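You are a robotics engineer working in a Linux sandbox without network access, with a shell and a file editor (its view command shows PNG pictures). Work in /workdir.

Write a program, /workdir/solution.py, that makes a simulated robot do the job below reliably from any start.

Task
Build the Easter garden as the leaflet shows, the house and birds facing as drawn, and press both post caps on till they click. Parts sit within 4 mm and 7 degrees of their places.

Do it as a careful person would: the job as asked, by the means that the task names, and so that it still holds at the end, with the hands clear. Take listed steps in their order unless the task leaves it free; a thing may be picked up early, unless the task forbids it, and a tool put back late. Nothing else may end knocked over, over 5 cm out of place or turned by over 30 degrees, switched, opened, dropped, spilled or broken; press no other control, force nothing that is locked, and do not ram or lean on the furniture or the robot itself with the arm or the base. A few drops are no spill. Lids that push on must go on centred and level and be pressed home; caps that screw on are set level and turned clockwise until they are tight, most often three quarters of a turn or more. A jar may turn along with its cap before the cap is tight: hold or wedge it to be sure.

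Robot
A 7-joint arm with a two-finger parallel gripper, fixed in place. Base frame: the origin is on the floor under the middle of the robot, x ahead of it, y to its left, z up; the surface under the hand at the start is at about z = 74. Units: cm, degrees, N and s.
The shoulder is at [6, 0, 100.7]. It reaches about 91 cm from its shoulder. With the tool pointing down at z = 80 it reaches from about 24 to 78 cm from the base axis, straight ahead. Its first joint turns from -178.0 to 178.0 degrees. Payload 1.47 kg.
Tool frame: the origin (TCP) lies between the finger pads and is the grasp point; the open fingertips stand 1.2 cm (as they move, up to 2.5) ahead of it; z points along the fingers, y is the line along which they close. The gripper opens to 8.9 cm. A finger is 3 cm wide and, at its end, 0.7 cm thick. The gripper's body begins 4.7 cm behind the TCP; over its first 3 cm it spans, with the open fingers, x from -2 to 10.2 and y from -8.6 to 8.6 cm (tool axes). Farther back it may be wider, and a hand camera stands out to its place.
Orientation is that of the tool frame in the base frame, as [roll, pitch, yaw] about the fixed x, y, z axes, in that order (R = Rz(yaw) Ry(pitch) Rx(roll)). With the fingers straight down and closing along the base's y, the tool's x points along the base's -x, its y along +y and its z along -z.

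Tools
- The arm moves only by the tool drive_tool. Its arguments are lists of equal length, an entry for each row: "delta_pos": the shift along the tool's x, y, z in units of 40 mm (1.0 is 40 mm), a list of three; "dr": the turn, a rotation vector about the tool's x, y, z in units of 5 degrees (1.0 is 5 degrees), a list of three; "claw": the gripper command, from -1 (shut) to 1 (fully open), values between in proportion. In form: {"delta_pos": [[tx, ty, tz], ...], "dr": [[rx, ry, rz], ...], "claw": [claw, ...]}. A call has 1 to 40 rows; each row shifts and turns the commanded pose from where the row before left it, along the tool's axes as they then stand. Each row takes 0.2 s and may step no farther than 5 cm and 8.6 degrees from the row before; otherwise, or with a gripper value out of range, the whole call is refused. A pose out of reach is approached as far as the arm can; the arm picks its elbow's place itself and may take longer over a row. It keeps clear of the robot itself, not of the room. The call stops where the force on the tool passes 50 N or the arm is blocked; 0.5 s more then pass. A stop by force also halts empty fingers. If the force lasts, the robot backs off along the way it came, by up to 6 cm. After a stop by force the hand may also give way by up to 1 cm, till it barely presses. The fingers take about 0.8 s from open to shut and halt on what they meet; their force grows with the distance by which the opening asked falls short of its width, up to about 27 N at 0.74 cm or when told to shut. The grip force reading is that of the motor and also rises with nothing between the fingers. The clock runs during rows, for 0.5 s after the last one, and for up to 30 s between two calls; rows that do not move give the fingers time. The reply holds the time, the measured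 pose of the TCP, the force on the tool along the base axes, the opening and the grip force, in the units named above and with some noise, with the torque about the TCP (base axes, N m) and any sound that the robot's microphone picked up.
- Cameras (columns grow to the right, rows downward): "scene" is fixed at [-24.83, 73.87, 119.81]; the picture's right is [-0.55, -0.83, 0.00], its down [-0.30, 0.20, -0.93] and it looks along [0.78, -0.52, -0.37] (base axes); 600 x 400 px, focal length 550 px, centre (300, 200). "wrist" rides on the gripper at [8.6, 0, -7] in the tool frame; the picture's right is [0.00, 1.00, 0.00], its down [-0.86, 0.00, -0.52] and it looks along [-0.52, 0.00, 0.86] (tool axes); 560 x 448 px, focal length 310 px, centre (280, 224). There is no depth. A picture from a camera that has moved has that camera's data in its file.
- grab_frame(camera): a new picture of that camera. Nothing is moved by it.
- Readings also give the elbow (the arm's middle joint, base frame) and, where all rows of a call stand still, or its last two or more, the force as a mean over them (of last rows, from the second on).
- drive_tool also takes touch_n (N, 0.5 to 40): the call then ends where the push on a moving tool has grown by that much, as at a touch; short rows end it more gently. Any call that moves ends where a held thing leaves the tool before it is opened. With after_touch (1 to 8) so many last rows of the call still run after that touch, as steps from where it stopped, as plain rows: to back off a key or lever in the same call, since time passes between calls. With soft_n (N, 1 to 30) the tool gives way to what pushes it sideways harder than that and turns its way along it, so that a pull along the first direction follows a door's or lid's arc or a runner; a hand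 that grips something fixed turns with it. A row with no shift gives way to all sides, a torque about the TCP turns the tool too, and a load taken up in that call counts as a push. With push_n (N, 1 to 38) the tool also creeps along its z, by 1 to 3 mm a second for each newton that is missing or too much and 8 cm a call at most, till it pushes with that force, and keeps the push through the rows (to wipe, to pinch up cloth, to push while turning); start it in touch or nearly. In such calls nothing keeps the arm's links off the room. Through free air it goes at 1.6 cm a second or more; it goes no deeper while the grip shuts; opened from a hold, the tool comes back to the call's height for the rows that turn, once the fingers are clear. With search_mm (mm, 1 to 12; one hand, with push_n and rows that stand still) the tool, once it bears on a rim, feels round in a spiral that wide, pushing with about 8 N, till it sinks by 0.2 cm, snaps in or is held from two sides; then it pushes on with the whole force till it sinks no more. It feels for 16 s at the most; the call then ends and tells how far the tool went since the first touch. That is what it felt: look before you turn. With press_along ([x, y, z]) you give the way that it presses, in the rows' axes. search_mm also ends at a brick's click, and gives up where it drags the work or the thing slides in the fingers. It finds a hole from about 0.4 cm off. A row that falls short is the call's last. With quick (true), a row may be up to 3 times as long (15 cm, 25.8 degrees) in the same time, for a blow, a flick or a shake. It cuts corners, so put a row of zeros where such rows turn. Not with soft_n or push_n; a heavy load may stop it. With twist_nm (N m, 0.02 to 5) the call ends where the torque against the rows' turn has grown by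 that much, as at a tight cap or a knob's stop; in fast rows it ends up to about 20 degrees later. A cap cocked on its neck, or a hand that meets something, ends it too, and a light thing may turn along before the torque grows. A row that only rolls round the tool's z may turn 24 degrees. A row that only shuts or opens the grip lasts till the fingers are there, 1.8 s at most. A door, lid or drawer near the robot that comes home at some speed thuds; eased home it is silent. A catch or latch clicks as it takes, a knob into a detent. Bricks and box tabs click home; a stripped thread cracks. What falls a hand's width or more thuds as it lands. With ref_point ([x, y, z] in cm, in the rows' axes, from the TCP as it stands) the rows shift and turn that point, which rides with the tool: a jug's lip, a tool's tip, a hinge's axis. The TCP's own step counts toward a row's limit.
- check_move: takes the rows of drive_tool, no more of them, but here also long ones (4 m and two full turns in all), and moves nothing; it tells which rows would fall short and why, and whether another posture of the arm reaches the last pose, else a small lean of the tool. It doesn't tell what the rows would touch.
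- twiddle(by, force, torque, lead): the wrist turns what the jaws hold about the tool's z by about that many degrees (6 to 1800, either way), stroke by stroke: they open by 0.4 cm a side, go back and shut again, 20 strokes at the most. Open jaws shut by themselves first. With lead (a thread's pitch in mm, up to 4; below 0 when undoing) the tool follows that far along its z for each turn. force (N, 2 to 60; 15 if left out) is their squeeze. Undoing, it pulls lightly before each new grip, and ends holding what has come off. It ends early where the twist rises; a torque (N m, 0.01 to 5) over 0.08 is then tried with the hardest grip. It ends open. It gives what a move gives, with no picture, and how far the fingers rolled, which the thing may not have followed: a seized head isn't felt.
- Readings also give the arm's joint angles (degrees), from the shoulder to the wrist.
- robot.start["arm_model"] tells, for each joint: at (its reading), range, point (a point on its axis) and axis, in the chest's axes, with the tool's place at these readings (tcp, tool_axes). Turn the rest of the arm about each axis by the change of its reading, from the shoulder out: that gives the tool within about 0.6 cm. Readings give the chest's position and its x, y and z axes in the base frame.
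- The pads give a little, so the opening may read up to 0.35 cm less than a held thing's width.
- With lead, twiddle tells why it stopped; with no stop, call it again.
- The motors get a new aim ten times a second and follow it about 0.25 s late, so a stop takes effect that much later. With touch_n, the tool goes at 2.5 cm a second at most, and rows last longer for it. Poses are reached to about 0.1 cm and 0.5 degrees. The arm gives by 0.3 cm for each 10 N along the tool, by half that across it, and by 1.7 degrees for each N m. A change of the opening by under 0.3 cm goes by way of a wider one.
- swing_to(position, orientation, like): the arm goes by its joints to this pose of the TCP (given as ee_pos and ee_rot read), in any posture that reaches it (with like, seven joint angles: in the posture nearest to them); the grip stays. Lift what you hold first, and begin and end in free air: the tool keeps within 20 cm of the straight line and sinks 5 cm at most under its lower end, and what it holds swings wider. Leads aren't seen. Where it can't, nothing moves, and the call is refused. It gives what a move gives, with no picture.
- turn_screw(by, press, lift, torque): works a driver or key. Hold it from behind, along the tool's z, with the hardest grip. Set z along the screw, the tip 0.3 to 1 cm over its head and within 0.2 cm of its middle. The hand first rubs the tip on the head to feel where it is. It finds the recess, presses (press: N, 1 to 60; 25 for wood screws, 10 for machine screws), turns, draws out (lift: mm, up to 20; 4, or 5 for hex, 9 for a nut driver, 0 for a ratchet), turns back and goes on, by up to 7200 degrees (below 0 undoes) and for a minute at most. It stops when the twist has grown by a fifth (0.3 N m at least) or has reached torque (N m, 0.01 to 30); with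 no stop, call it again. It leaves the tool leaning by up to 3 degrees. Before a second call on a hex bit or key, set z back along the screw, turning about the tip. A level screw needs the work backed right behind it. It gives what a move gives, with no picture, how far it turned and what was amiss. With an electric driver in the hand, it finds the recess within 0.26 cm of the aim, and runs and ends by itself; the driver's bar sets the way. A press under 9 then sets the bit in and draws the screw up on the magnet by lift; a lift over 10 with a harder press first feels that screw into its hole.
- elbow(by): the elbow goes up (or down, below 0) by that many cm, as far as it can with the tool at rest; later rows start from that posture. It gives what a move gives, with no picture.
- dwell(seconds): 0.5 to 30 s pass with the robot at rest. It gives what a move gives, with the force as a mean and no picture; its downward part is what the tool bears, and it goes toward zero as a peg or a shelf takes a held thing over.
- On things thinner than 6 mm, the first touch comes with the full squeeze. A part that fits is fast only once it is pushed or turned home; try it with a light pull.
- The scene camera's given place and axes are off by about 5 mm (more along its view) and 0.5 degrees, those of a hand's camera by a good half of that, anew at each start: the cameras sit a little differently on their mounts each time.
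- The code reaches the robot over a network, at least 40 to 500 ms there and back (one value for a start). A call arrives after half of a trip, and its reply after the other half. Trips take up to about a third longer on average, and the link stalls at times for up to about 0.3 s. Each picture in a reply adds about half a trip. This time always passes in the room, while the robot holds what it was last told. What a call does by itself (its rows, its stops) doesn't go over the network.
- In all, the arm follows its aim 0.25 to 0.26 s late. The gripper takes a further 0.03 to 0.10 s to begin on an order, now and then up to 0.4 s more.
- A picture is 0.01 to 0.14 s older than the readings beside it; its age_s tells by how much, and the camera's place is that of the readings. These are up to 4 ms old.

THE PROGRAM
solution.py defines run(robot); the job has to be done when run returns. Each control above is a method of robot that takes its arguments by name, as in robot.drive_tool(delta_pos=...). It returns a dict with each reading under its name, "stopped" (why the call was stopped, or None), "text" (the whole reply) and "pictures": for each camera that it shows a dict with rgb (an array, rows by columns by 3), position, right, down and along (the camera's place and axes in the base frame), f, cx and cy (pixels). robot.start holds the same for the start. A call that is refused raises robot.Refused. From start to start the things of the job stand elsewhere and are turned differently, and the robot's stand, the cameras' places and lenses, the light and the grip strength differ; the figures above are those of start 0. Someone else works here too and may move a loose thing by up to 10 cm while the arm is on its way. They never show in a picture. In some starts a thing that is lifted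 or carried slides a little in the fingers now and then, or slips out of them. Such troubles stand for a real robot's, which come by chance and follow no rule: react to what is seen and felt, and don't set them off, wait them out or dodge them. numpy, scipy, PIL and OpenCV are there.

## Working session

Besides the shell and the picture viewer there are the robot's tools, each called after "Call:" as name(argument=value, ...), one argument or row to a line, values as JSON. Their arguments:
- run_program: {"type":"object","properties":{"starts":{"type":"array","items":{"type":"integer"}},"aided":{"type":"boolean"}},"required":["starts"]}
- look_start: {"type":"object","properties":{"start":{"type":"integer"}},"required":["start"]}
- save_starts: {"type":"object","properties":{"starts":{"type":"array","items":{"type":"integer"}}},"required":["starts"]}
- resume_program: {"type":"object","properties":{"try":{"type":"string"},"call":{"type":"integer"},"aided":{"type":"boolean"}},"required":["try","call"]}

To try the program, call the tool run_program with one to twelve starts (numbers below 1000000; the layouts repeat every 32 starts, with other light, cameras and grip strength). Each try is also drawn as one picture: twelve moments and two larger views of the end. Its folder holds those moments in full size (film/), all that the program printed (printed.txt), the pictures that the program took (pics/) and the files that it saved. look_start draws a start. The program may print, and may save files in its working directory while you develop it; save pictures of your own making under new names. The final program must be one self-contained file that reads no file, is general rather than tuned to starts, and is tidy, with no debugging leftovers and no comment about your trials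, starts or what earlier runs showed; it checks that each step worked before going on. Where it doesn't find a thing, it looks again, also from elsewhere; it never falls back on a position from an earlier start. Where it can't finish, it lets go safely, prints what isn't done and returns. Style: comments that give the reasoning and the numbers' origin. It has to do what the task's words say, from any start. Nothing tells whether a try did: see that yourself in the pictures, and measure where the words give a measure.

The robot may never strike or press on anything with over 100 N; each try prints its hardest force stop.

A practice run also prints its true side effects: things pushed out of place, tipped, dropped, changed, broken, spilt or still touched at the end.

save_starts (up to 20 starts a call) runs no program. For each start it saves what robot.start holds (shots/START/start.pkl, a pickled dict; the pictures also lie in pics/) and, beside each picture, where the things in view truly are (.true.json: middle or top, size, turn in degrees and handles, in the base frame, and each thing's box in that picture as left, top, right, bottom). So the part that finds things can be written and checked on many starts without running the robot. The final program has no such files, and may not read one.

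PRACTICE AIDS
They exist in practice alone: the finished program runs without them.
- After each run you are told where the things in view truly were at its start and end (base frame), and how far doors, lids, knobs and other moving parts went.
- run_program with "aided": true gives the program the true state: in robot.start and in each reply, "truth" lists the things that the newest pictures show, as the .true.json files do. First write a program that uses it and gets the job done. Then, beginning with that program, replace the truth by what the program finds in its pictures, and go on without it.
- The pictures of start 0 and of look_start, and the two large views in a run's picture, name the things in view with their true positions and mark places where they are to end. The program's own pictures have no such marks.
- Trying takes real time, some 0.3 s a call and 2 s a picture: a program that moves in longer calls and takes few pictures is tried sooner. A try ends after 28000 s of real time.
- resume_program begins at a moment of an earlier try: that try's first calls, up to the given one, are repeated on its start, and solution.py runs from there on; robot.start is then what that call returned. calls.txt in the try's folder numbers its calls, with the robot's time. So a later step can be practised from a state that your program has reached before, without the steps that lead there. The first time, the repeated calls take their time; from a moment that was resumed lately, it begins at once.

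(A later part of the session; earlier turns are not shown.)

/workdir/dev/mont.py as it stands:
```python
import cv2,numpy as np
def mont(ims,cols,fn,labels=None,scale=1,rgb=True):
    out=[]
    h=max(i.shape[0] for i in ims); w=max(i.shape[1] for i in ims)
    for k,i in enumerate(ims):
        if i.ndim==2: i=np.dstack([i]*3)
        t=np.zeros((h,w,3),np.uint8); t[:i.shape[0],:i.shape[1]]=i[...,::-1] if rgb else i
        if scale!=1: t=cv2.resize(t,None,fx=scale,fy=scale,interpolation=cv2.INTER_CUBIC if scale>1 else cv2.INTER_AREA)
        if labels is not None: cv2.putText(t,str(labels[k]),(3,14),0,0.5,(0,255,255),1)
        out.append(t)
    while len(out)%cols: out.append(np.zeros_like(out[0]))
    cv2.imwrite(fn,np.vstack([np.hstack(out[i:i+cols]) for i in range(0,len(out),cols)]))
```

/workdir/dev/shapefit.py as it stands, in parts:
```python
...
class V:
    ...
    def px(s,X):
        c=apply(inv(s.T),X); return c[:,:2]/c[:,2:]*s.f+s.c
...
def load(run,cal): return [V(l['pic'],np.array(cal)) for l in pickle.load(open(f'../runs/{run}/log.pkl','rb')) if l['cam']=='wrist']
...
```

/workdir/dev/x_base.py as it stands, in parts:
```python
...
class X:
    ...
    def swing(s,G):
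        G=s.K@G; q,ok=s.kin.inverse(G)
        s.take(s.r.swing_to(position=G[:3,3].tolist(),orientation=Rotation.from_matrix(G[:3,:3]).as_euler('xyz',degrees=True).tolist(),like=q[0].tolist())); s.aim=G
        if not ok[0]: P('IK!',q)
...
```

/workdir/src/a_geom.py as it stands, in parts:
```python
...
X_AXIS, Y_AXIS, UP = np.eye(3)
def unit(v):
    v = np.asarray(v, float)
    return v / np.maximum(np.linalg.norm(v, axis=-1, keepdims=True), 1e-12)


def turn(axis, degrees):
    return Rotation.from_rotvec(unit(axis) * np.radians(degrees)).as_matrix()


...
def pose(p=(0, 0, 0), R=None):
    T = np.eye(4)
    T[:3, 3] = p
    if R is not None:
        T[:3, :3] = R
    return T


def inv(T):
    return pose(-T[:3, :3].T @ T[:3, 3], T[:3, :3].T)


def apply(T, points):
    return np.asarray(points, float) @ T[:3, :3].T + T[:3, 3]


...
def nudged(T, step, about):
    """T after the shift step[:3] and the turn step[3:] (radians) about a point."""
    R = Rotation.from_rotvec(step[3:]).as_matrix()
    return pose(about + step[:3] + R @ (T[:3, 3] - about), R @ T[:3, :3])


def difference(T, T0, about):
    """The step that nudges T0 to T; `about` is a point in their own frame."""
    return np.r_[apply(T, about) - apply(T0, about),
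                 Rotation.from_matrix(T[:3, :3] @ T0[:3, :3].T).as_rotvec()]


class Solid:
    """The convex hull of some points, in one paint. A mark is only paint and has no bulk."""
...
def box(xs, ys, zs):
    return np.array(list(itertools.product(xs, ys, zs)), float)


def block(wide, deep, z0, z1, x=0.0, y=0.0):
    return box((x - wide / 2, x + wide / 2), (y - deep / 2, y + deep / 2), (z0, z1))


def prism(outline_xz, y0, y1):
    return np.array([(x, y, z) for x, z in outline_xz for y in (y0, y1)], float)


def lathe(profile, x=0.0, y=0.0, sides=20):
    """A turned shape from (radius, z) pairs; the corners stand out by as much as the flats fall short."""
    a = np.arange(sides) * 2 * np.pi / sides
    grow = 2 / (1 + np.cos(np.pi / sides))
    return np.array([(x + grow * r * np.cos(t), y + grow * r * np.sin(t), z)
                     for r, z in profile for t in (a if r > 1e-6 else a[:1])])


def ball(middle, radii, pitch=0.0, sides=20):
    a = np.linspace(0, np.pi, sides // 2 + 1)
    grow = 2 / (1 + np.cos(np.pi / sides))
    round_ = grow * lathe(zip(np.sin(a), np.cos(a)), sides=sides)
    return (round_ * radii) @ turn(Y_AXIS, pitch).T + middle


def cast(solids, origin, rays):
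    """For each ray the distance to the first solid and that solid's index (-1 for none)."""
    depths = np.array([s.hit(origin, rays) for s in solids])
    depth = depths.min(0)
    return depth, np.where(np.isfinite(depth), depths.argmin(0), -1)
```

```bash
cd /workdir; cat runs/007_start22/log.txt; cd dev; python3 -c "
import pickle;from mont import mont
L=pickle.load(open('../runs/007_start22/log.pkl','rb'))
mont([l['pic']['rgb'] for l in L][:12],4,'../v/a.png',[l['tag'] for l in L],0.8)"
```

```text
down t 6.1 p [-28.02   6.48   4.95] ('rot', [-0.2, -0.2, 0.0]) F [-0.4 -0.2 -0.2] gap 3.17 0.1  
grip t 7.3 p [-28.     6.48   4.96] ('rot', [0.0, 0.0, -0.1]) F [ 0.2 -0.2  0.1] gap 1.6 28.2  mean force: [0.06, 0.08, 0.05]
lift t 9.0 p [-28.05   6.52   7.15] ('rot', [-0.1, -0.1, -0.1]) F [-0.4  0.7 -0.2] gap 1.6 27.9  
lift t 10.4 p [-28.05   6.44  14.1 ] ('rot', [-0.2, -0.2, 0.0]) F [0.1 0.6 0.8] gap 1.6 27.5  
hover (0, 0) t 14.5 p [-12.    20.55   7.47] ('rot', [-0.1, 0.0, -0.0]) F [-0.6 -0.5 -0.5] gap 1.6 28.1  
  touch t 17.0 p [-12.06  20.67   6.66] ('rot', [-0.1, 0.0, -0.0]) F [ 0.2  0.1 -0.9] gap 1.6 27.7 stopped in row 8: the force on the tool changed by as much as was asked; the commanded pose now lies on the row's line, as far along as the tool got stopped in row 8: the force on the tool changed by as much as was asked; the commanded pose now lies on the row's line, as far along as the tool got
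hover (0.1, 0) t 17.9 p [-11.81  20.51   7.43] ('rot', [-0.1, 0.0, -0.0]) F [-0.2 -0.1  0.5] gap 1.6 27.8  
  touch t 19.9 p [-11.93  20.54   6.66] ('rot', [-0.1, 0.1, -0.0]) F [-1.2 -0.1  0. ] gap 1.6 27.8 stopped in row 7: the force on the tool changed by as much as was asked; the commanded pose now lies on the row's line, as far along as the tool got stopped in row 7: the force on the tool changed by as much as was asked; the commanded pose now lies on the row's line, as far along as the tool got
hover (0.2, 0) t 20.7 p [-11.6   20.54   7.36] ('rot', [-0.1, 0.0, -0.0]) F [-1.2 -0.5 -0.2] gap 1.6 27.8  
  touch t 22.8 p [-11.7   20.63   6.73] ('rot', [-0.1, 0.0, -0.0]) F [-0.6  0.6  0.3] gap 1.6 27.8 stopped in row 7: the force on the tool changed by as much as was asked; the commanded pose now lies on the row's line, as far along as the tool got stopped in row 7: the force on the tool changed by as much as was asked; the commanded pose now lies on the row's line, as far along as the tool got
hover (0.3, 0) t 23.6 p [-11.71  20.6    7.42] ('rot', [0.0, 0.0, 0.0]) F [-0.1  0.2 -0.1] gap 1.6 28.1  
  touch t 25.6 p [-11.69  20.63   6.73] ('rot', [0.1, -0.0, -0.0]) F [ 0.6 -1.3 -0.2] gap 1.6 28.0 stopped in row 7: the force on the tool changed by as much as was asked; the commanded pose now lies on the row's line, as far along as the tool got stopped in row 7: the force on the tool changed by as much as was asked; the commanded pose now lies on the row's line, as far along as the tool got
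hover (0, -0.1) t 26.6 p [-12.01  20.47   7.34] ('rot', [-0.0, -0.0, 0.0]) F [ 1.3 -1.1 -0.5] gap 1.6 28.2  
  touch t 28.6 p [-12.01  20.43   6.74] ('rot', [0.1, -0.0, -0.0]) F [0.7 1.1 0.1] gap 1.6 28.3 stopped in row 7: the force on the tool changed by as much as was asked; the commanded pose now lies on the row's line, as far along as the tool got stopped in row 7: the force on the tool changed by as much as was asked; the commanded pose now lies on the row's line, as far along as the tool got
hover (0, -0.2) t 29.4 p [-12.02  20.35   7.44] ('rot', [0.1, -0.0, -0.0]) F [-0.1  0.5 -0.5] gap 1.6 28.2  
  touch t 31.7 p [-12.05  20.42   6.63] ('rot', [-0.0, -0.0, 0.0]) F [0.5 1.4 0.1] gap 1.6 27.5 stopped in row 9: the force on the tool changed by as much as was asked; the commanded pose now lies on the row's line, as far along as the tool got stopped in row 9: the force on the tool changed by as much as was asked; the commanded pose now lies on the row's line, as far along as the tool got
hover (0, -0.3) t 32.5 p [-11.99  20.27   7.28] ('rot', [-0.0, -0.0, 0.0]) F [-0.4  0.   0.2] gap 1.6 28.2  
  touch t 34.5 p [-11.9   20.29   6.72] ('rot', [0.1, -0.0, -0.0]) F [-0.1  0.1 -0.2] gap 1.6 27.9 stopped in row 7: the force on the tool changed by as much as was asked; the commanded pose now lies on the row's line, as far along as the tool got stopped in row 7: the force on the tool changed by as much as was asked; the commanded pose now lies on the row's line, as far along as the tool got
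out t 35.9 p [-12.05  20.22   8.32] ('rot', [-0.1, 0.0, -0.0]) F [-0.2 -0.3  0.3] gap 1.6 28.0  
hover (0.25, 0.1) t 36.7 p [-11.82  20.69   7.34] ('rot', [-0.0, -0.0, 0.0]) F [-0.2 -0.4 -0.5] gap 1.6 27.7  
  touch t 38.7 p [-11.79  20.71   6.74] ('rot', [0.1, -0.0, -0.0]) F [ 0.2 -0.   1.7] gap 1.6 28.5 stopped in row 7: the force on the tool changed by as much as was asked; the commanded pose now lies on the row's line, as far along as the tool got stopped in row 7: the force on the tool changed by as much as was asked; the commanded pose now lies on the row's line, as far along as the tool got
  search t 46.1 p [-12.09  20.43   5.63] ('rot', [-0.1, -0.2, 0.1]) F [0.2 0.6 1.6] gap 1.6 27.9 stopped in row 10: it sank and bears again, or is held from two sides; the commanded pose is now the measured one mean force: [-1.38, -0.66, 7.16] the tool went since the first touch: [-0.33, 0.28, -1.09] stopped in row 10: it sank and bears again, or is held from two sides; the commanded pose is now the measured one
  rest t 47.3 p [-12.09  20.43   5.63] ('rot', [0.0, 0.0, 0.0]) F [ 0.5 -1.   0. ] gap 1.6 27.9  mean force: [0.48, -0.25, 0.77]
out t 48.8 p [-12.15  20.44   7.24] ('rot', [0.0, 0.0, 0.0]) F [-0.9  0.3 -0.3] gap 1.6 28.1  
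hover (-0.15, -0.3) t 49.6 p [-12.19  20.32   7.37] ('rot', [0.0, -0.2, 0.1]) F [0.5 0.2 0.2] gap 1.6 27.2  
  touch t 51.7 p [-12.18  20.31   6.67] ('rot', [0.0, -0.2, 0.1]) F [-0.5  0.5 -0.1] gap 1.6 27.6 stopped in row 8: the force on the tool changed by as much as was asked; the commanded pose now lies on the row's line, as far along as the tool got stopped in row 8: the force on the tool changed by as much as was asked; the commanded pose now lies on the row's line, as far along as the tool got
  search t 69.9 p [-11.35  20.06   5.63] ('rot', [0.8, 0.3, 1.4]) F [-2.3  7.   6.8] gap 1.6 27.8  mean force: [-0.06, -0.58, 7.47] the tool went since the first touch: [-0.34, -0.76, -0.01]
  rest t 71.1 p [-11.34  20.06   5.63] ('rot', [0.0, 0.0, 0.0]) F [-1.9  6.   6.3] gap 1.6 27.8  mean force: [5.76, 2.33, 6.5]
open t 72.8 p [-11.37  20.06   5.63] ('rot', [0.0, 0.0, 0.0]) F [ 0.2 -0.5  1. ] gap 3.19 0.1  mean force: [0.21, -0.16, 0.32]
up t 74.4 p [-11.94  20.33  14.54] ('rot', [-0.8, -0.4, -0.4]) F [ 0.6 -0.7  0.5] gap 3.19 0.1  
down t 79.2 p [-20.52  13.97   6.97] ('rot', [-0.1, -0.2, 0.1]) F [ 0.2 -0.3  0.4] gap 2.38 0.0  
grip t 80.4 p [-20.5   14.     6.99] ('rot', [0.1, 0.0, 0.0]) F [-0.4  0.   0.5] gap 0.48 26.0  mean force: [0.03, -0.05, 0.13]
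lift t 82.2 p [-20.51  14.09   9.  ] ('rot', [0.0, -0.2, 0.2]) F [ 0.9 -0.1 -0.4] gap 0.48 26.2  
lift t 83.6 p [-20.39  13.89  17.03] ('rot', [0.0, -0.2, 0.1]) F [ 0.8  0.3 -0.7] gap 0.48 26.6  
hover (0, 0) t 87.5 p [-8.4  20.54  9.36] ('rot', [0.2, 0.1, -0.0]) F [-0.2 -0.4 -0.2] gap 0.48 26.9  
  touch t 89.5 p [-8.5  20.7   8.89] ('rot', [0.1, 0.1, -0.0]) F [-0.4 -0.5 -0.1] gap 0.48 26.5 stopped in row 6: the force on the tool changed by as much as was asked; the commanded pose now lies on the row's line, as far along as the tool got stopped in row 6: the force on the tool changed by as much as was asked; the commanded pose now lies on the row's line, as far along as the tool got
hover (0.1, 0) t 90.3 p [-8.34 20.63  9.34] ('rot', [-0.0, -0.1, -0.0]) F [ 0.3  0.2 -0.7] gap 0.48 25.9  
  touch t 92.0 p [-8.43 20.55  8.9 ] ('rot', [-0.2, -0.3, 0.1]) F [ 0.   0.1 -0.5] gap 0.48 26.4 stopped in row 6: the force on the tool changed by as much as was asked; the commanded pose now lies on the row's line, as far along as the tool got stopped in row 6: the force on the tool changed by as much as was asked; the commanded pose now lies on the row's line, as far along as the tool got
hover (0.2, 0) t 92.8 p [-8.24 20.47  9.41] ('rot', [0.2, 0.1, 0.1]) F [-0.2 -0.8 -0.3] gap 0.48 26.3  
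  touch t 94.4 p [-8.23 20.64  8.92] ('rot', [0.2, 0.1, 0.1]) F [ 0.2 -0.6  0.5] gap 0.48 26.4 stopped in row 5: the force on the tool changed by as much as was asked; the commanded pose now lies on the row's line, as far along as the tool got stopped in row 5: the force on the tool changed by as much as was asked; the commanded pose now lies on the row's line, as far along as the tool got
hover (0, -0.1) t 95.2 p [-8.53 20.53  9.35] ('rot', [0.2, 0.0, 0.1]) F [-0.2  0.   0.2] gap 0.48 26.2  
  touch t 97.1 p [-8.59 20.49  8.9 ] ('rot', [0.2, 0.0, 0.1]) F [ 0.4 -0.6  0.4] gap 0.48 26.8 stopped in row 6: the force on the tool changed by as much as was asked; the commanded pose now lies on the row's line, as far along as the tool got stopped in row 6: the force on the tool changed by as much as was asked; the commanded pose now lies on the row's line, as far along as the tool got
hover (0, -0.2) t 97.9 p [-8.43 20.4   9.42] ('rot', [-0.3, 0.1, -0.3]) F [-0.8  0.1  0.2] gap 0.48 27.0  
  touch t 99.7 p [-8.47 20.36  8.9 ] ('rot', [-0.3, 0.1, -0.3]) F [-0.2 -0.5 -0.1] gap 0.48 27.1 stopped in row 6: the force on the tool changed by as much as was asked; the commanded pose now lies on the row's line, as far along as the tool got stopped in row 6: the force on the tool changed by as much as was asked; the commanded pose now lies on the row's line, as far along as the tool got
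out t 101.1 p [-8.49 20.34 10.5 ] ('rot', [0.1, -0.0, 0.1]) F [-0.7 -0.6 -0.1] gap 0.48 26.8  
hover (0.25, 0.1) t 102.1 p [-8.17 20.72  9.38] ('rot', [-0.2, 0.1, -0.3]) F [-0.3 -0.1 -0.3] gap 0.48 25.8  
  touch t 103.7 p [-8.29 20.64  8.9 ] ('rot', [-0.3, 0.1, -0.2]) F [-0.8  0.3 -0.2] gap 0.48 26.5 stopped in row 5: the force on the tool changed by as much as was asked; the commanded pose now lies on the row's line, as far along as the tool got stopped in row 5: the force on the tool changed by as much as was asked; the commanded pose now lies on the row's line, as far along as the tool got
  search t 120.8 p [-8.64 20.3   8.85] ('rot', [0.7, -0.7, 0.0]) F [ 3.1 -0.1  7.8] gap 0.48 26.4  mean force: [-0.36, -0.34, 7.84] the tool went since the first touch: [-0.46, 0.39, -0.03]
  rest t 122.0 p [-8.65 20.3   8.84] ('rot', [0.0, 0.2, -0.0]) F [ 2.4 -0.3  7.3] gap 0.48 26.3  mean force: [-0.4, -2.7, 7.75]
out t 123.5 p [-8.89 20.01  9.93] ('rot', [-0.3, 0.4, -0.0]) F [-0.1  0.  -0.2] gap 0.48 26.3  
hover (-0.15, -0.3) t 124.3 p [-8.82 19.95  8.92] ('rot', [-0.4, 0.7, 0.2]) F [-0.6  0.1  0.8] gap 0.48 26.4  
  touch t 125.4 p [-8.88 20.05  8.83] ('rot', [-0.4, 0.7, 0.2]) F [ 0.3  0.1 -0.1] gap 0.48 26.0 stopped in row 2: the force on the tool changed by as much as was asked; the commanded pose now lies on the row's line, as far along as the tool got stopped in row 2: the force on the tool changed by as much as was asked; the commanded pose now lies on the row's line, as far along as the tool got
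  search t 142.7 p [-9.06 19.6   8.78] ('rot', [0.4, -0.5, -0.2]) F [ 2.9 -2.2 10.3] gap 0.48 26.1  mean force: [-0.26, -0.2, 7.9] the tool went since the first touch: [-0.49, 0.2, -0.06]
  rest t 143.9 p [-9.09 19.61  8.78] ('rot', [0.0, 0.0, 0.0]) F [ 3.9 -1.3  9.9] gap 0.48 26.3  mean force: [-1.52, -3.27, 9.69]
open t 145.5 p [-9.09 19.58  8.78] ('rot', [0.0, 0.0, 0.0]) F [0.5 0.1 0.4] gap 2.41 0.1  mean force: [0.01, 0.01, -0.02]
up t 147.2 p [-8.87 20.52 16.34] ('rot', [-0.4, 0.3, 0.0]) F [ 0.3 -0.2  0.3] gap 2.41 0.1  
```

View /workdir/v/a.png

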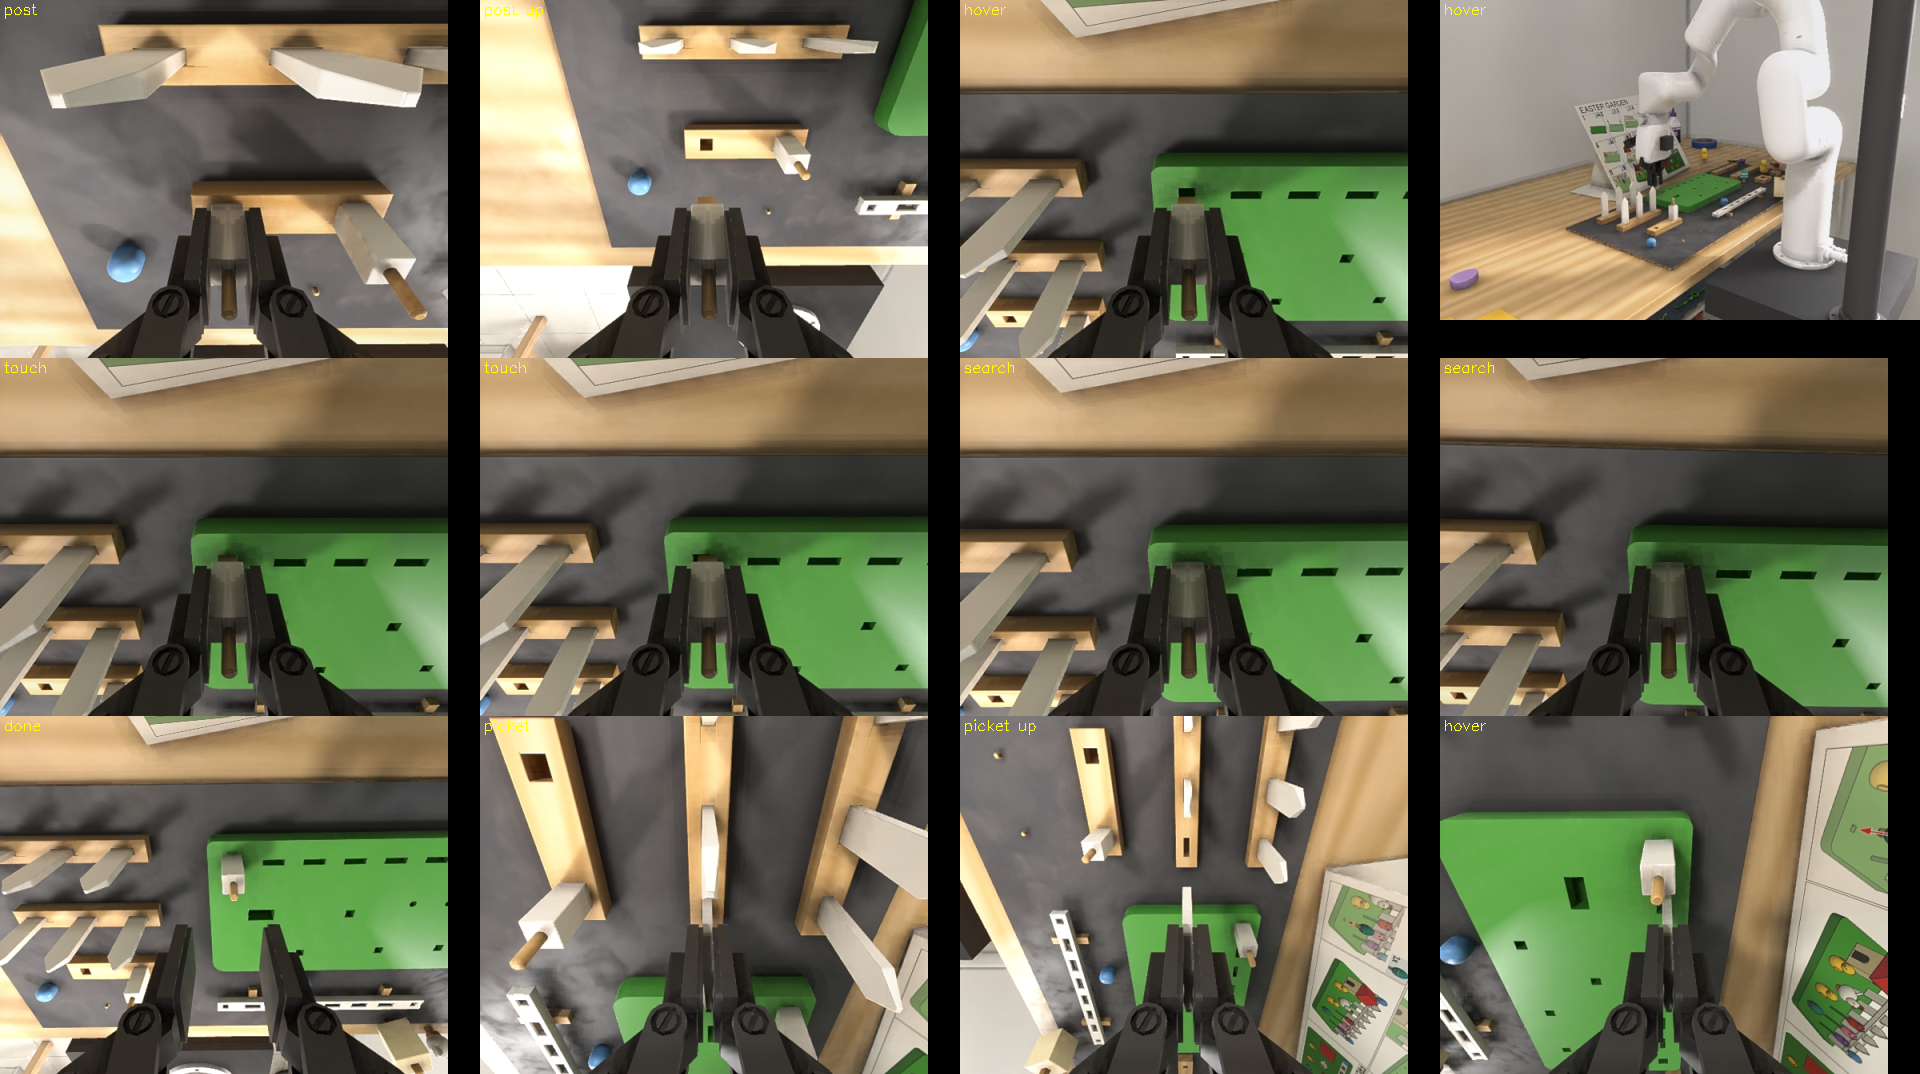

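```bash
cd /workdir/dev; python3 -c "
import pickle,numpy as np;from mont import mont
L=pickle.load(open('../runs/007_start22/log.pkl','rb'))
g=lambda a:(255*(a/255.)**0.6).astype(np.uint8)
mont([g(L[i]['pic']['rgb'][215:305,225:345]) for i in (1,2,4,5,6,7,10,11,12,13)],5,'../v/a.png',[L[i]['tag'] for i in (1,2,4,5,6,7,10,11,12,13)],3)"
```

```text
(no output)
```

View /workdir/v/a.png

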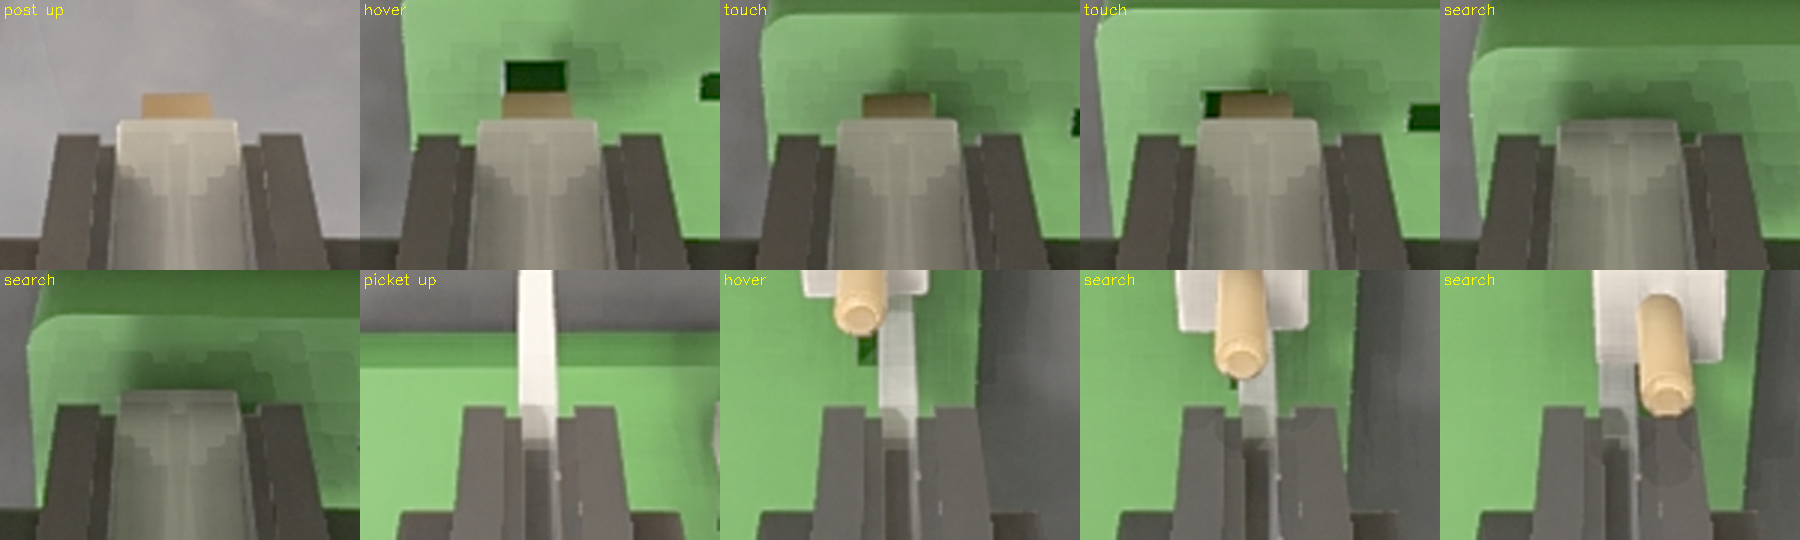

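```bash
cd /workdir/dev; cat > fing.py <<'EOF'
from shapefit import *
L=pickle.load(open('../runs/007_start22/log.pkl','rb')); ims=[]
vs=[(V(L[i]['pic'],np.zeros(6)),L[i]['T'],L[i]['gap']) for i in (10,8)]
l=pickle.load(open('../shots/22/start.pkl','rb')); vs.append((V(l['pictures']['wrist'],np.zeros(6)),pose(l['ee_pos'],Rotation.from_euler('xyz',l['ee_rot'],degrees=True).as_matrix()),8.86))
S=50
for v,T,gap in vs:
    Y,Z=np.meshgrid(np.arange(-1,10,1/S),np.arange(4,-7,-1/S)); uv=v.px(apply(T,np.c_[np.full(Y.size,1.5),Y.ravel(),Z.ravel()])).astype(np.float32).reshape(*Y.shape,2)
    im=(255*(cv2.remap(v.rgb,uv[...,0],uv[...,1],cv2.INTER_CUBIC)/255.)**.6).astype(np.uint8)
    for k in range(0,10): cv2.putText(im,str(k),((k+1)*S,545),0,.4,(255,255,0)); im[::6,(k+1)*S]=255
    for k in range(-6,4): cv2.putText(im,str(k),(2,(4-k)*S),0,.4,(255,255,0)); im[(4-k)*S,::6]=255
    ims.append(im)
mont(ims,3,'../v/a.png',[g for _,_,g in vs])
EOF
python3 fing.py
```

```text
(no output)
```

View /workdir/v/a.png

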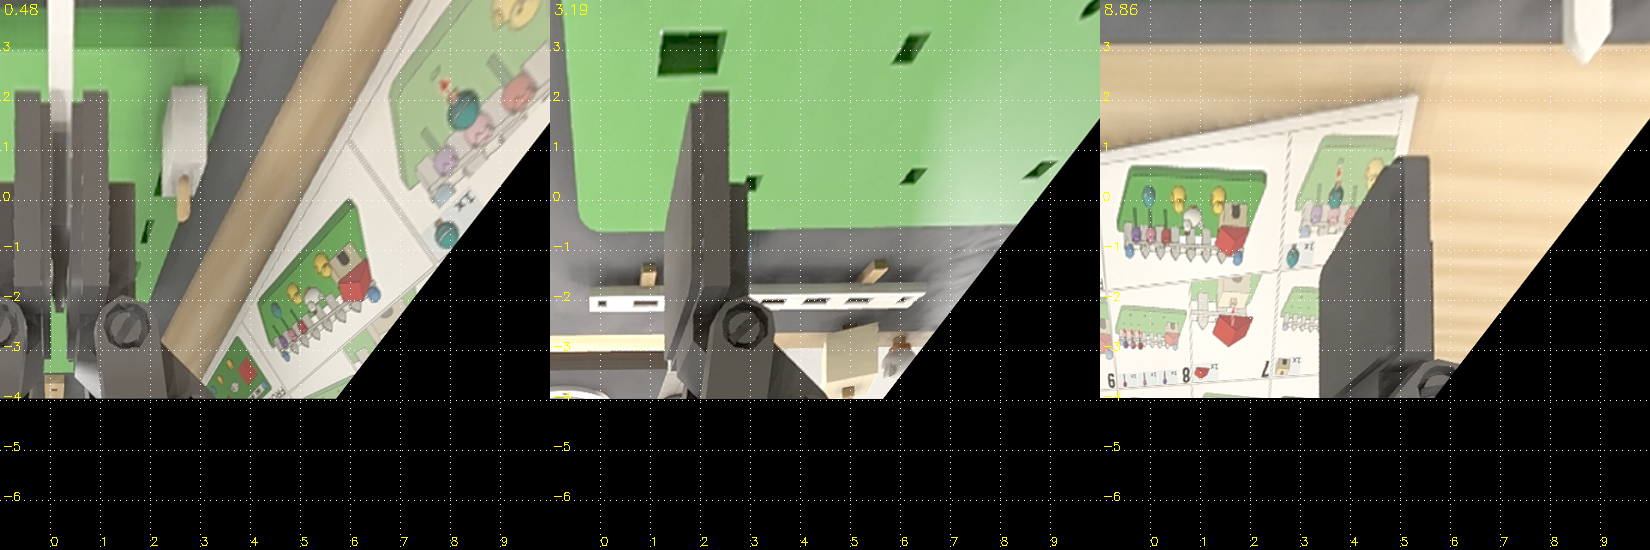

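```bash
cd /workdir
cat > src/b_kit.py <<'EOF'


class Model:
    """A rigid thing made of convex solids, in its own frame."""

    def __init__(self, *solids):
        self.solids = [Solid(*s) for s in solids]
        self.bulk = [s for s in self.solids if not s.mark]
        self.points = np.vstack([s.points for s in self.bulk])
        self.middle = (self.points.min(0) + self.points.max(0)) / 2
        self.radius = np.linalg.norm(self.points - self.middle, axis=1).max()
        self.paints = np.array([s.paint for s in self.solids] + [""])
        self.edges = np.concatenate([s.points[s.ends] for s in self.solids])
        self.sides = np.concatenate([s.sides for s in self.solids])
        self.sharp = np.concatenate([s.sharp for s in self.solids])

    def distance(self, points):
        return np.min([s.distance(points) for s in self.bulk], axis=0)


# ---------------------------------------------------------------------------------------------
# The kit. Its sizes and paints were measured from camera pictures of the parts.
# The kit's frame lies on the mat under the middle of the rail: x runs along the fence to the
# right, y away from the robot. The plate's frame is the same, 15 cm farther back. A part's frame
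# has its origin at the foot and z up.
# ---------------------------------------------------------------------------------------------

MAT_THICKNESS = 0.6
PLATE_AT = pose((0, 15, 0))
PLATE_TOP = 2.0
FENCE_Y = 5.6
POST_XS = (-12.0, 12.0)
PICKET_XS = (-8.5, -5.1, -1.7, 1.7, 5.1, 8.5)
TULIP_HOLES = {"red": (4.8, 1.2), "pink": (8.1, 1.2), "purple": (11.4, 1.2)}
HOUSE_HOLE, HEN_HOLE, EGG_HOLE = (-9.2, 0.2), (-0.8, 0.2), (9.6, -4.4)
CHICK_HOLES = ((-4.8, -4.8), (3.4, -4.6))
PEG = 1.1  # length of the pegs under the parts


def opening(wide, deep, z, x=0.0, y=0.0):
    return block(wide, deep, z - 0.01, z + 0.003, x, y), "hole", True


def plate_model():
    corner = 1.3
    outline = [(sx * (14 - corner + corner * np.cos(a)), sy * (7.5 - corner + corner * np.sin(a)), z)
               for a in np.radians([0, 30, 60, 90]) for sx in (1, -1) for sy in (1, -1) for z in (0, PLATE_TOP)]
    return Model((outline, "green"),
                 *[opening(1.02, 1.02, PLATE_TOP, x, FENCE_Y) for x in POST_XS],
                 *[opening(1.83, 0.53, PLATE_TOP, x, FENCE_Y) for x in PICKET_XS],
                 *[(lathe([(0.31, PLATE_TOP - 0.01), (0.31, PLATE_TOP + 0.003)], *at, 12), "hole", True)
                   for at in TULIP_HOLES.values()],
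                 opening(2.43, 1.23, PLATE_TOP, *HOUSE_HOLE),
                 *[opening(0.83, 0.83, PLATE_TOP, *at) for at in (HEN_HOLE, EGG_HOLE, *CHICK_HOLES)])


def egg_model():
    def radius(z):  # two half ellipses that meet at the widest place
        return 1.3 * np.sqrt(np.clip(1 - ((z - 2.49) / np.where(z < 2.49, 1.655, 1.94)) ** 2, 0, 1))

    a = np.linspace(0, np.pi / 2, 6)
    z = np.r_[2.49 - 1.655 * np.cos(a[:-1]), 2.49 + 1.94 * np.sin(a)]
    return Model((block(0.78, 0.78, 0, PEG), "wood"), (lathe(zip(radius(z), z)), "teal"),
                 *[(lathe([(radius(h) + 0.015, h) for h in (mid - 0.13, mid + 0.13)]), "white", True)
                   for mid in (2.23, 3.09)])


def house_model():
    arch = [(0.89 * np.cos(a), 3.1 + 0.89 * np.sin(a)) for a in np.linspace(0, np.pi, 7)]
    return Model((block(2.4, 1.2, 0, PEG), "wood"), (block(4.8, 4.0, PEG, 5.69), "cream"),
                 (block(1.0, 1.0, 5.69, 6.76), "wood"),
                 (prism(arch + [(-0.89, PEG + 0.02), (0.89, PEG + 0.02)], -2.02, -1.99), "brown", True))


def beak(x0, x1, z):
    return np.vstack([box((x0,), (-0.23, 0.23), (z - 0.22, z + 0.22)), (x1, 0, z)]), "orange"


def tulip_model(paint):
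    return Model((lathe([(0.3, 0), (0.3, 5)], sides=12), "stem"),
                 (lathe([(0.35, 4.83), (0.77, 5.03), (1.02, 5.5), (1.075, 6), (1.03, 6.6), (0.9, 7.25)]), paint))


PLATE = plate_model()
POST = Model((block(1.0, 1.0, 0, PEG), "wood"), (block(1.6, 1.6, PEG, 4.7), "white"),
             (lathe([(0.29, 4.7), (0.29, 6.35), (0.2, 6.5)], sides=12), "wood"))
PICKET = Model((prism([(-0.9, 0), (0.9, 0), (-0.9, 6.6), (0.9, 6.6), (-0.1, 7.8), (0.1, 7.8)], -0.25, 0.25), "white"))
RAIL = Model((block(26, 1.7, 0, 0.8), "white"),
             *[opening(2.09, 0.83, z, x) for x in PICKET_XS for z in (0.8, 0.007)],
             *[opening(0.78, 0.78, z, x) for x in POST_XS for z in (0.8, 0.007)])
CAP = Model((lathe([(0.68, 0), (0.876, 0.2), (1, 0.45), (1.01, 1.15), (0.97, 1.45), (0.835, 1.72), (0.59, 1.92), (0, 2)]),
             "blue"))
HOUSE = house_model()
ROOF = Model((prism([(-3.1, 0), (3.1, 0), (-3.1, 0.39), (3.1, 0.39), (0, 2.76)], -2.4, 2.4), "red"))
TULIPS = {paint: tulip_model(paint) for paint in TULIP_HOLES}
HEN = Model((block(0.78, 0.78, 0, PEG), "wood"), (lathe([(0.86, PEG), (1.01, 1.755)], sides=16), "orange"),
            (ball((0, 0, 2.75), (1.99, 1.3, 1.43)), "white"), (ball((1.21, 0, 4.41), (0.88, 0.88, 1.28), 0, 16), "white"),
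            (box((0.755, 1.68), (-0.14, 0.14), (5.3, 6.1)), "red"), beak(1.97, 2.62, 4.82),
            (np.vstack([prism([(-1, 4.09), (-1.81, 2.87)], -0.34, 0.34),
                        prism([(-2.26, 4.42), (-2.14, 4.65)], -0.28, 0.28)]), "white"),
            *[(ball((1.62, y, 4.74), [0.13] * 3, 0, 6), "black", True) for y in (-0.65, 0.65)])
CHICK = Model((block(0.78, 0.78, 0, PEG), "wood"), (ball((0, 0, 2.28), (1.416, 1.416, 1.44)), "yellow"),
              (ball((0.24, 0, 4.36), [1.04] * 3, 0, 16), "yellow"), beak(1.2, 1.83, 4.32),
              *[(ball((-0.08, y, 2.62), (0.81, 0.2, 0.66), 9.5, 10), "yellow") for y in (-1.29, 1.29)],
              *[(ball((0.99, y, 4.74), [0.15] * 3, 0, 6), "black", True) for y in (-0.47, 0.47)])
EGG = egg_model()


def fingertip(gap):
    """How far the fingertips stand ahead of the TCP: the fingers swing on 5.5 cm links."""
    return np.sqrt(5.5 ** 2 - (gap / 2 - 0.9) ** 2) - 2.99


def finger_blocks(gap):
    """The corners of each finger and of its knuckle in the tool's frame, as the wrist camera shows them."""
    outlines = ((1.5, [(0, 0), (0.72, 0), (1.3, 1.9), (1.5, 4.3), (0, 4.3)]),
                (1.8, [(0.1, 4.2), (2.0, 4.2), (3.7, 6.2), (4.2, 8.5), (0.1, 7.0)]))
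    return [np.array([(x, side * (gap / 2 + out), fingertip(gap) - back) for out, back in outline for x in (-half, half)])
            for half, outline in outlines for side in (1, -1)]
EOF
cat > src/d_vision.py <<'EOF'


# ---------------------------------------------------------------------------------------------
# Pictures, and fitting a model's outline to the edges in them
# ---------------------------------------------------------------------------------------------

class View:
    """A picture and its camera. `mount` is the camera's error on its mount, shared by all its views."""

    def __init__(self, picture, mount, tool=None, gap=None):
        axes = np.array([picture["right"], picture["down"], picture["along"]]).T
        self.given = pose(picture["position"], Rotation.from_matrix(axes).as_matrix())
        self.mount, self.tool, self.gap = mount, tool, gap
        self.f, self.centre = picture["f"], np.array([picture["cx"], picture["cy"]]) - 0.5
        self.rgb = np.ascontiguousarray(picture["rgb"], np.uint8)
        self.size = np.array(self.rgb.shape[1::-1])
        self.mask_fingers()

    @property
    def T(self):
        return self.given @ self.mount

    def mask_fingers(self):
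        fingers = np.zeros(self.rgb.shape[:2], np.uint8)
        for corners in finger_blocks(self.gap) if self.tool is not None else ():
            cv2.fillConvexPoly(fingers, cv2.convexHull(self.pixels(apply(self.tool, corners)).round().astype(np.int32)), 1)
        self.clear = cv2.dilate(fingers, np.ones((7, 7), np.uint8)) == 0

    def pixels(self, points):
        seen = apply(inv(self.T), points)
        return seen[..., :2] / np.maximum(seen[..., 2:], 0.5) * self.f + self.centre

    def rays(self, pixels):
        return unit(np.c_[(pixels - self.centre) / self.f, np.ones(len(pixels))]) @ self.T[:3, :3].T

    def on_level(self, pixels, z):
        """Where the pixels' rays meet a level plane."""
        rays, origin = self.rays(pixels), self.T[:3, 3]
        return origin + rays * ((z - origin[2]) / np.minimum(rays[:, 2], -1e-3))[:, None]

    def shows(self, pixels, border=4):
        """Whether the pixels lie in the picture and beside the fingers."""
        at = np.clip(np.round(pixels), 0, self.size - 1).astype(int)
        return ((at >= border) & (at < self.size - border)).all(-1) & self.clear[at[..., 1], at[..., 0]]


def hidden(things, origin, points, slack=0.05):
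    """Which points one of the things (pairs of a model and a pose) hides from the origin."""
    reach, rays = np.linalg.norm(points - origin, axis=1), unit(points - origin)
    covered = np.zeros(len(points), bool)
    for model, T in things:
        to = apply(T, model.middle) - origin
        near = np.nonzero(to @ to - (rays @ to) ** 2 < model.radius ** 2)[0]
        if len(near):
            covered[near] |= cast(model.bulk, apply(inv(T), origin), rays[near] @ T[:3, :3])[0] < reach[near] - slack
    return covered


def outline(model, T, view, others=(), spacing=2.5):
    """Points of the model where the picture should show an edge, and that edge's normals in the picture."""
    origin = apply(inv(T), view.T[:3, 3])
    facing = (model.sides * (origin - model.edges[:, :1])).sum(-1) > 0
    crease = facing.all(1) & model.sharp
    chosen = (facing[:, 0] != facing[:, 1]) | crease
    edges, crease = model.edges[chosen], crease[chosen]
    along = np.diff(view.pixels(apply(T, edges)), axis=1)[:, 0]
    length = np.linalg.norm(along, axis=1)
    count = np.where(length < 0.5, 0, np.clip(length / spacing, 1, 60)).astype(int)
    edge = np.repeat(np.arange(len(edges)), count)
    share = (np.arange(len(edge)) - (np.cumsum(count) - count)[edge] + 0.5) / count[edge]
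    points = edges[edge, 0] + share[:, None] * (edges[edge, 1] - edges[edge, 0])
    pixels = view.pixels(apply(T, points))
    keep = view.shows(pixels)
    keep[keep] = ~hidden([(model, T), *others], view.T[:3, 3], apply(T, points[keep]))
    points, pixels, edge = points[keep], pixels[keep], edge[keep]
    normals = unit(along[edge])[:, ::-1] * [1, -1]
    left, right = (cast(model.solids, origin, view.rays(pixels + side * normals) @ T[:3, :3])[1] for side in (1.2, -1.2))
    keep = (model.paints[left] != model.paints[right]) | (crease[edge] & (left == right) & (left >= 0))
    return points[keep], normals[keep]


def nearest_edges(view, pixels, normals, reach):
    """How far along its normal from each pixel an edge lies, and how plain it is (0 to 1)."""
    t = np.arange(-reach - 1, reach + 1.01, 0.25)
    line = pixels[:, None] + t[:, None] * normals[:, None]
    image, across = view.rgb.astype(np.float32), normals[:, None, ::-1] * [1, -1]
    profile = sum(cv2.remap(image, np.float32(line + side * across), None, cv2.INTER_CUBIC) for side in (-1, 0, 1)) / 3
    slope, t = np.linalg.norm(profile[:, 4:] - profile[:, :-4], axis=2), t[3:-3]
    before, middle, after = slope[:, :-2], slope[:, 1:-1], slope[:, 2:]
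    merit = ((middle >= before) & (middle > after)) * np.minimum(middle, 40) * np.exp(-0.5 * (t / (0.6 * reach)) ** 2)
    best = np.arange(len(merit)), merit.argmax(1)
    a, b, c = before[best], middle[best], after[best]
    found = merit[best] > 0
    # The grain makes slopes of about 4 levels a pixel; from 19 on an edge counts in full.
    return t[best[1]] + found * 0.125 * (a - c) / np.minimum(a - 2 * b + c, -1e-6), found * np.clip((b - 4) / 15, 0, 1)


def match(model, T, views, reach, others=()):
    """For each view: the outline's points and normals, the pixels of the edges found, and their weights."""
    matches = []
    for view in views:
        points, normals = outline(model, T, view, others)
        if len(points):
            pixels = view.pixels(apply(T, points))
            offset, weight = nearest_edges(view, pixels, normals, reach)
            matches.append((view, points, normals, pixels + offset[:, None] * normals, weight))
    return matches


def misses(T, view, points, normals, pixels):
    return ((view.pixels(apply(T, points)) - pixels) * normals).sum(1)


def near(T0, about, shift, degrees, axes=np.eye(3)):
    """A prior: the pose is T0, give or take so much along and about each of the axes (columns)."""
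    spread = np.r_[np.broadcast_to(shift, 3), np.radians(np.broadcast_to(degrees, 3))]
    return lambda T: (difference(T, T0, about).reshape(2, 3) @ axes).ravel() / spread


def fit(model, T, views, prior, reaches=(4, 2.5, 1.5), others=()):
    """The pose near T whose outline lies on the pictures' edges, and the share of the outline that does."""
    noise = 1.0  # px; neighbouring samples err together, so each counts less than its own scatter says
    for reach in reaches:
        matches = match(model, T, views, reach, others)
        for _ in range(4):
            about = apply(T, model.middle)
            errors = [prior(T)]
            slopes = [np.array([prior(nudged(T, 1e-4 * step, about)) - errors[0] for step in np.eye(6)]).T / 1e-4]
            for view, points, normals, pixels, weight in matches:
                miss, world = misses(T, view, points, normals, pixels), apply(T, points)
                seen = apply(inv(view.T), world)
                pull = np.c_[normals, -(normals * seen[:, :2]).sum(1) / seen[:, 2]] * (view.f / seen[:, 2:]) @ view.T[:3, :3].T
                weight = np.sqrt(weight / (1 + (miss / (reach / 4)) ** 2)) / noise
                errors.append(weight * miss)
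                slopes.append(weight[:, None] * np.c_[pull, np.cross(world - about, pull)])
            J = np.vstack(slopes)
            T = nudged(T, -np.linalg.solve(J.T @ J + np.eye(6), J.T @ np.concatenate(errors)), about)
    on_edge = [np.minimum(1, 2 * m[4]) * (np.abs(misses(T, *m[:4])) < 0.9) for m in matches]
    return T, np.concatenate(on_edge).mean() if matches else 0.0


def calibrate(plate, views, others=()):
    """Corrects the views' mount in place, and gives the plate's pose and how well it fits.

    The plate lies level; seen from several sides, its holes tell its place from the camera's error.
    """
    mount, level = views[0].mount, np.eye(6)[[0, 1, 2, 5]]
    spread = np.r_[0.3, 0.3, 0.5, np.radians([0.3] * 3)]  # the mount's error, as the robot's sheet gives it

    def errors(x):
        mount[:] = nudged(np.eye(4), x[:6], np.zeros(3))
        T = nudged(plate, x[6:] @ level, plate[:3, 3])
        return np.concatenate([misses(T, *m[:4]) * np.sqrt(m[4]) for m in matches] + [x[:6] / spread])

    for reach in (8, 5, 3, 2, 1.5):
        matches = match(PLATE, plate, views, reach, others)
        x = np.r_[difference(mount, np.eye(4), np.zeros(3)), np.zeros(4)]
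        x = least_squares(errors, x, loss="cauchy", f_scale=reach / 5, x_scale=np.r_[spread, 0.3, 0.3, 0.3, 0.01], max_nfev=15).x
        errors(x)
        plate = nudged(plate, x[6:] @ level, plate[:3, 3])
    for view in views:
        view.mask_fingers()
    return plate, np.concatenate([np.abs(misses(plate, *m[:4])) < 0.9 for m in matches]).mean()
EOF
cat > dev/lib.py <<'EOF'
import glob,os,pickle,time,sys,json
_src=os.path.join(os.path.dirname(os.path.abspath(__file__)),'..','src')
for _f in sorted(glob.glob(_src+'/*.py')): exec(compile(open(_f).read(),_f,'exec'))
from mont import mont
np.set_printoptions(precision=3,suppress=True,linewidth=200)
def overlay(things,v,S=2,at=None,half=None,gamma=.75,col=(0,255,255),others=()):
    if at is None: M=np.array([[S,0,(S-1)/2],[0,S,(S-1)/2]]); size=tuple((v.size*S).astype(int))
    else: c=v.pixels(at); M=np.array([[S,0,half*S-S*c[0]],[0,S,half*S-S*c[1]]]); size=(int(2*half*S),)*2
    im=cv2.warpAffine(v.rgb,M,size,flags=cv2.INTER_CUBIC); im=(255*(im/255.)**gamma).astype(np.uint8)
    for m,T in things:
        p,n=outline(m,T,v,others)
        for q in v.pixels(apply(T,p))@M[:,:2].T+M[:,2]: cv2.circle(im,tuple(np.round(q).astype(int)),1 if S>2 else 0,col,-1)
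    return im
def views_of(run,mount=None):
    mount=np.eye(4) if mount is None else mount; L=pickle.load(open(f'/workdir/runs/{run}/log.pkl','rb'))
    out=[]
    for l in L:
        v=View(l['pic'],mount,l['T'],l['gap']) if l['cam']=='wrist' else View(l['pic'],np.eye(4)); v.tag=l.get('tag'); v.truth=l.get('truth'); v.cam=l['cam']; out.append(v)
    return out
def yaw(T): return np.degrees(np.arctan2(T[1,0],T[0,0]))
EOF
cd dev; cat > t1.py <<'EOF'
from lib import *
vs=views_of('007_start22'); K=pose((31,-17,74.6),turn(UP,-90))
m=vs[0].mount; m[:]=pose([-0.161,0.02,0.538],Rotation.from_rotvec(np.radians([0.25,-0.052,0.174])).as_matrix())
P0=K@PLATE_AT; ims=[]
for v in vs:
    if v.cam!='wrist': continue
    v.mask_fingers(); t=time.time()
    T,s=fit(PLATE,P0,[v],near(P0,[0,0,0],(1,1,.01),(.01,.01,3)),(16,10,6,4,2.5,1.5)); 
    print(v.tag,(inv(K)@T)[:3,3],yaw(inv(K)@T).round(2),round(s,2),round(time.time()-t,2))
    if s>.6: P0=T
    im=overlay([(PLATE,T)],v,1); im[cv2.Canny(v.clear.astype(np.uint8)*255,50,100)>0]=(255,0,0); ims.append(im)
mont(ims[2:10],4,'../v/a.png')
EOF
python3 t1.py
```

```text
post [ 0. 15.  0.] 0.0 0.0 0.01
post up [ 0.137 14.729 -0.   ] -1.47 0.69 0.02
hover [-0.05  15.006 -0.01 ] -0.11 0.81 0.04
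touch [-0.043 14.996 -0.016] -0.17 0.79 0.04
touch [-0.052 14.995 -0.025] -0.09 0.81 0.04
search [-0.047 14.914 -0.028] 0.19 0.79 0.04
search [ 0.613 14.58  -0.031] 0.16 0.78 0.04
done [ 0.626 14.588 -0.031] 0.19 0.89 0.05
picket [ 0.848 14.529 -0.03 ] -0.06 0.69 0.02
picket up [ 0.605 14.606 -0.031] 0.31 0.6 0.03
hover [ 0.642 14.589 -0.038] 0.24 0.81 0.04
search [ 0.655 14.571 -0.045] 0.19 0.79 0.05
search [ 0.629 14.563 -0.049] 0.22 0.74 0.05
done [ 0.613 14.611 -0.053] 0.21 0.93 0.05
```

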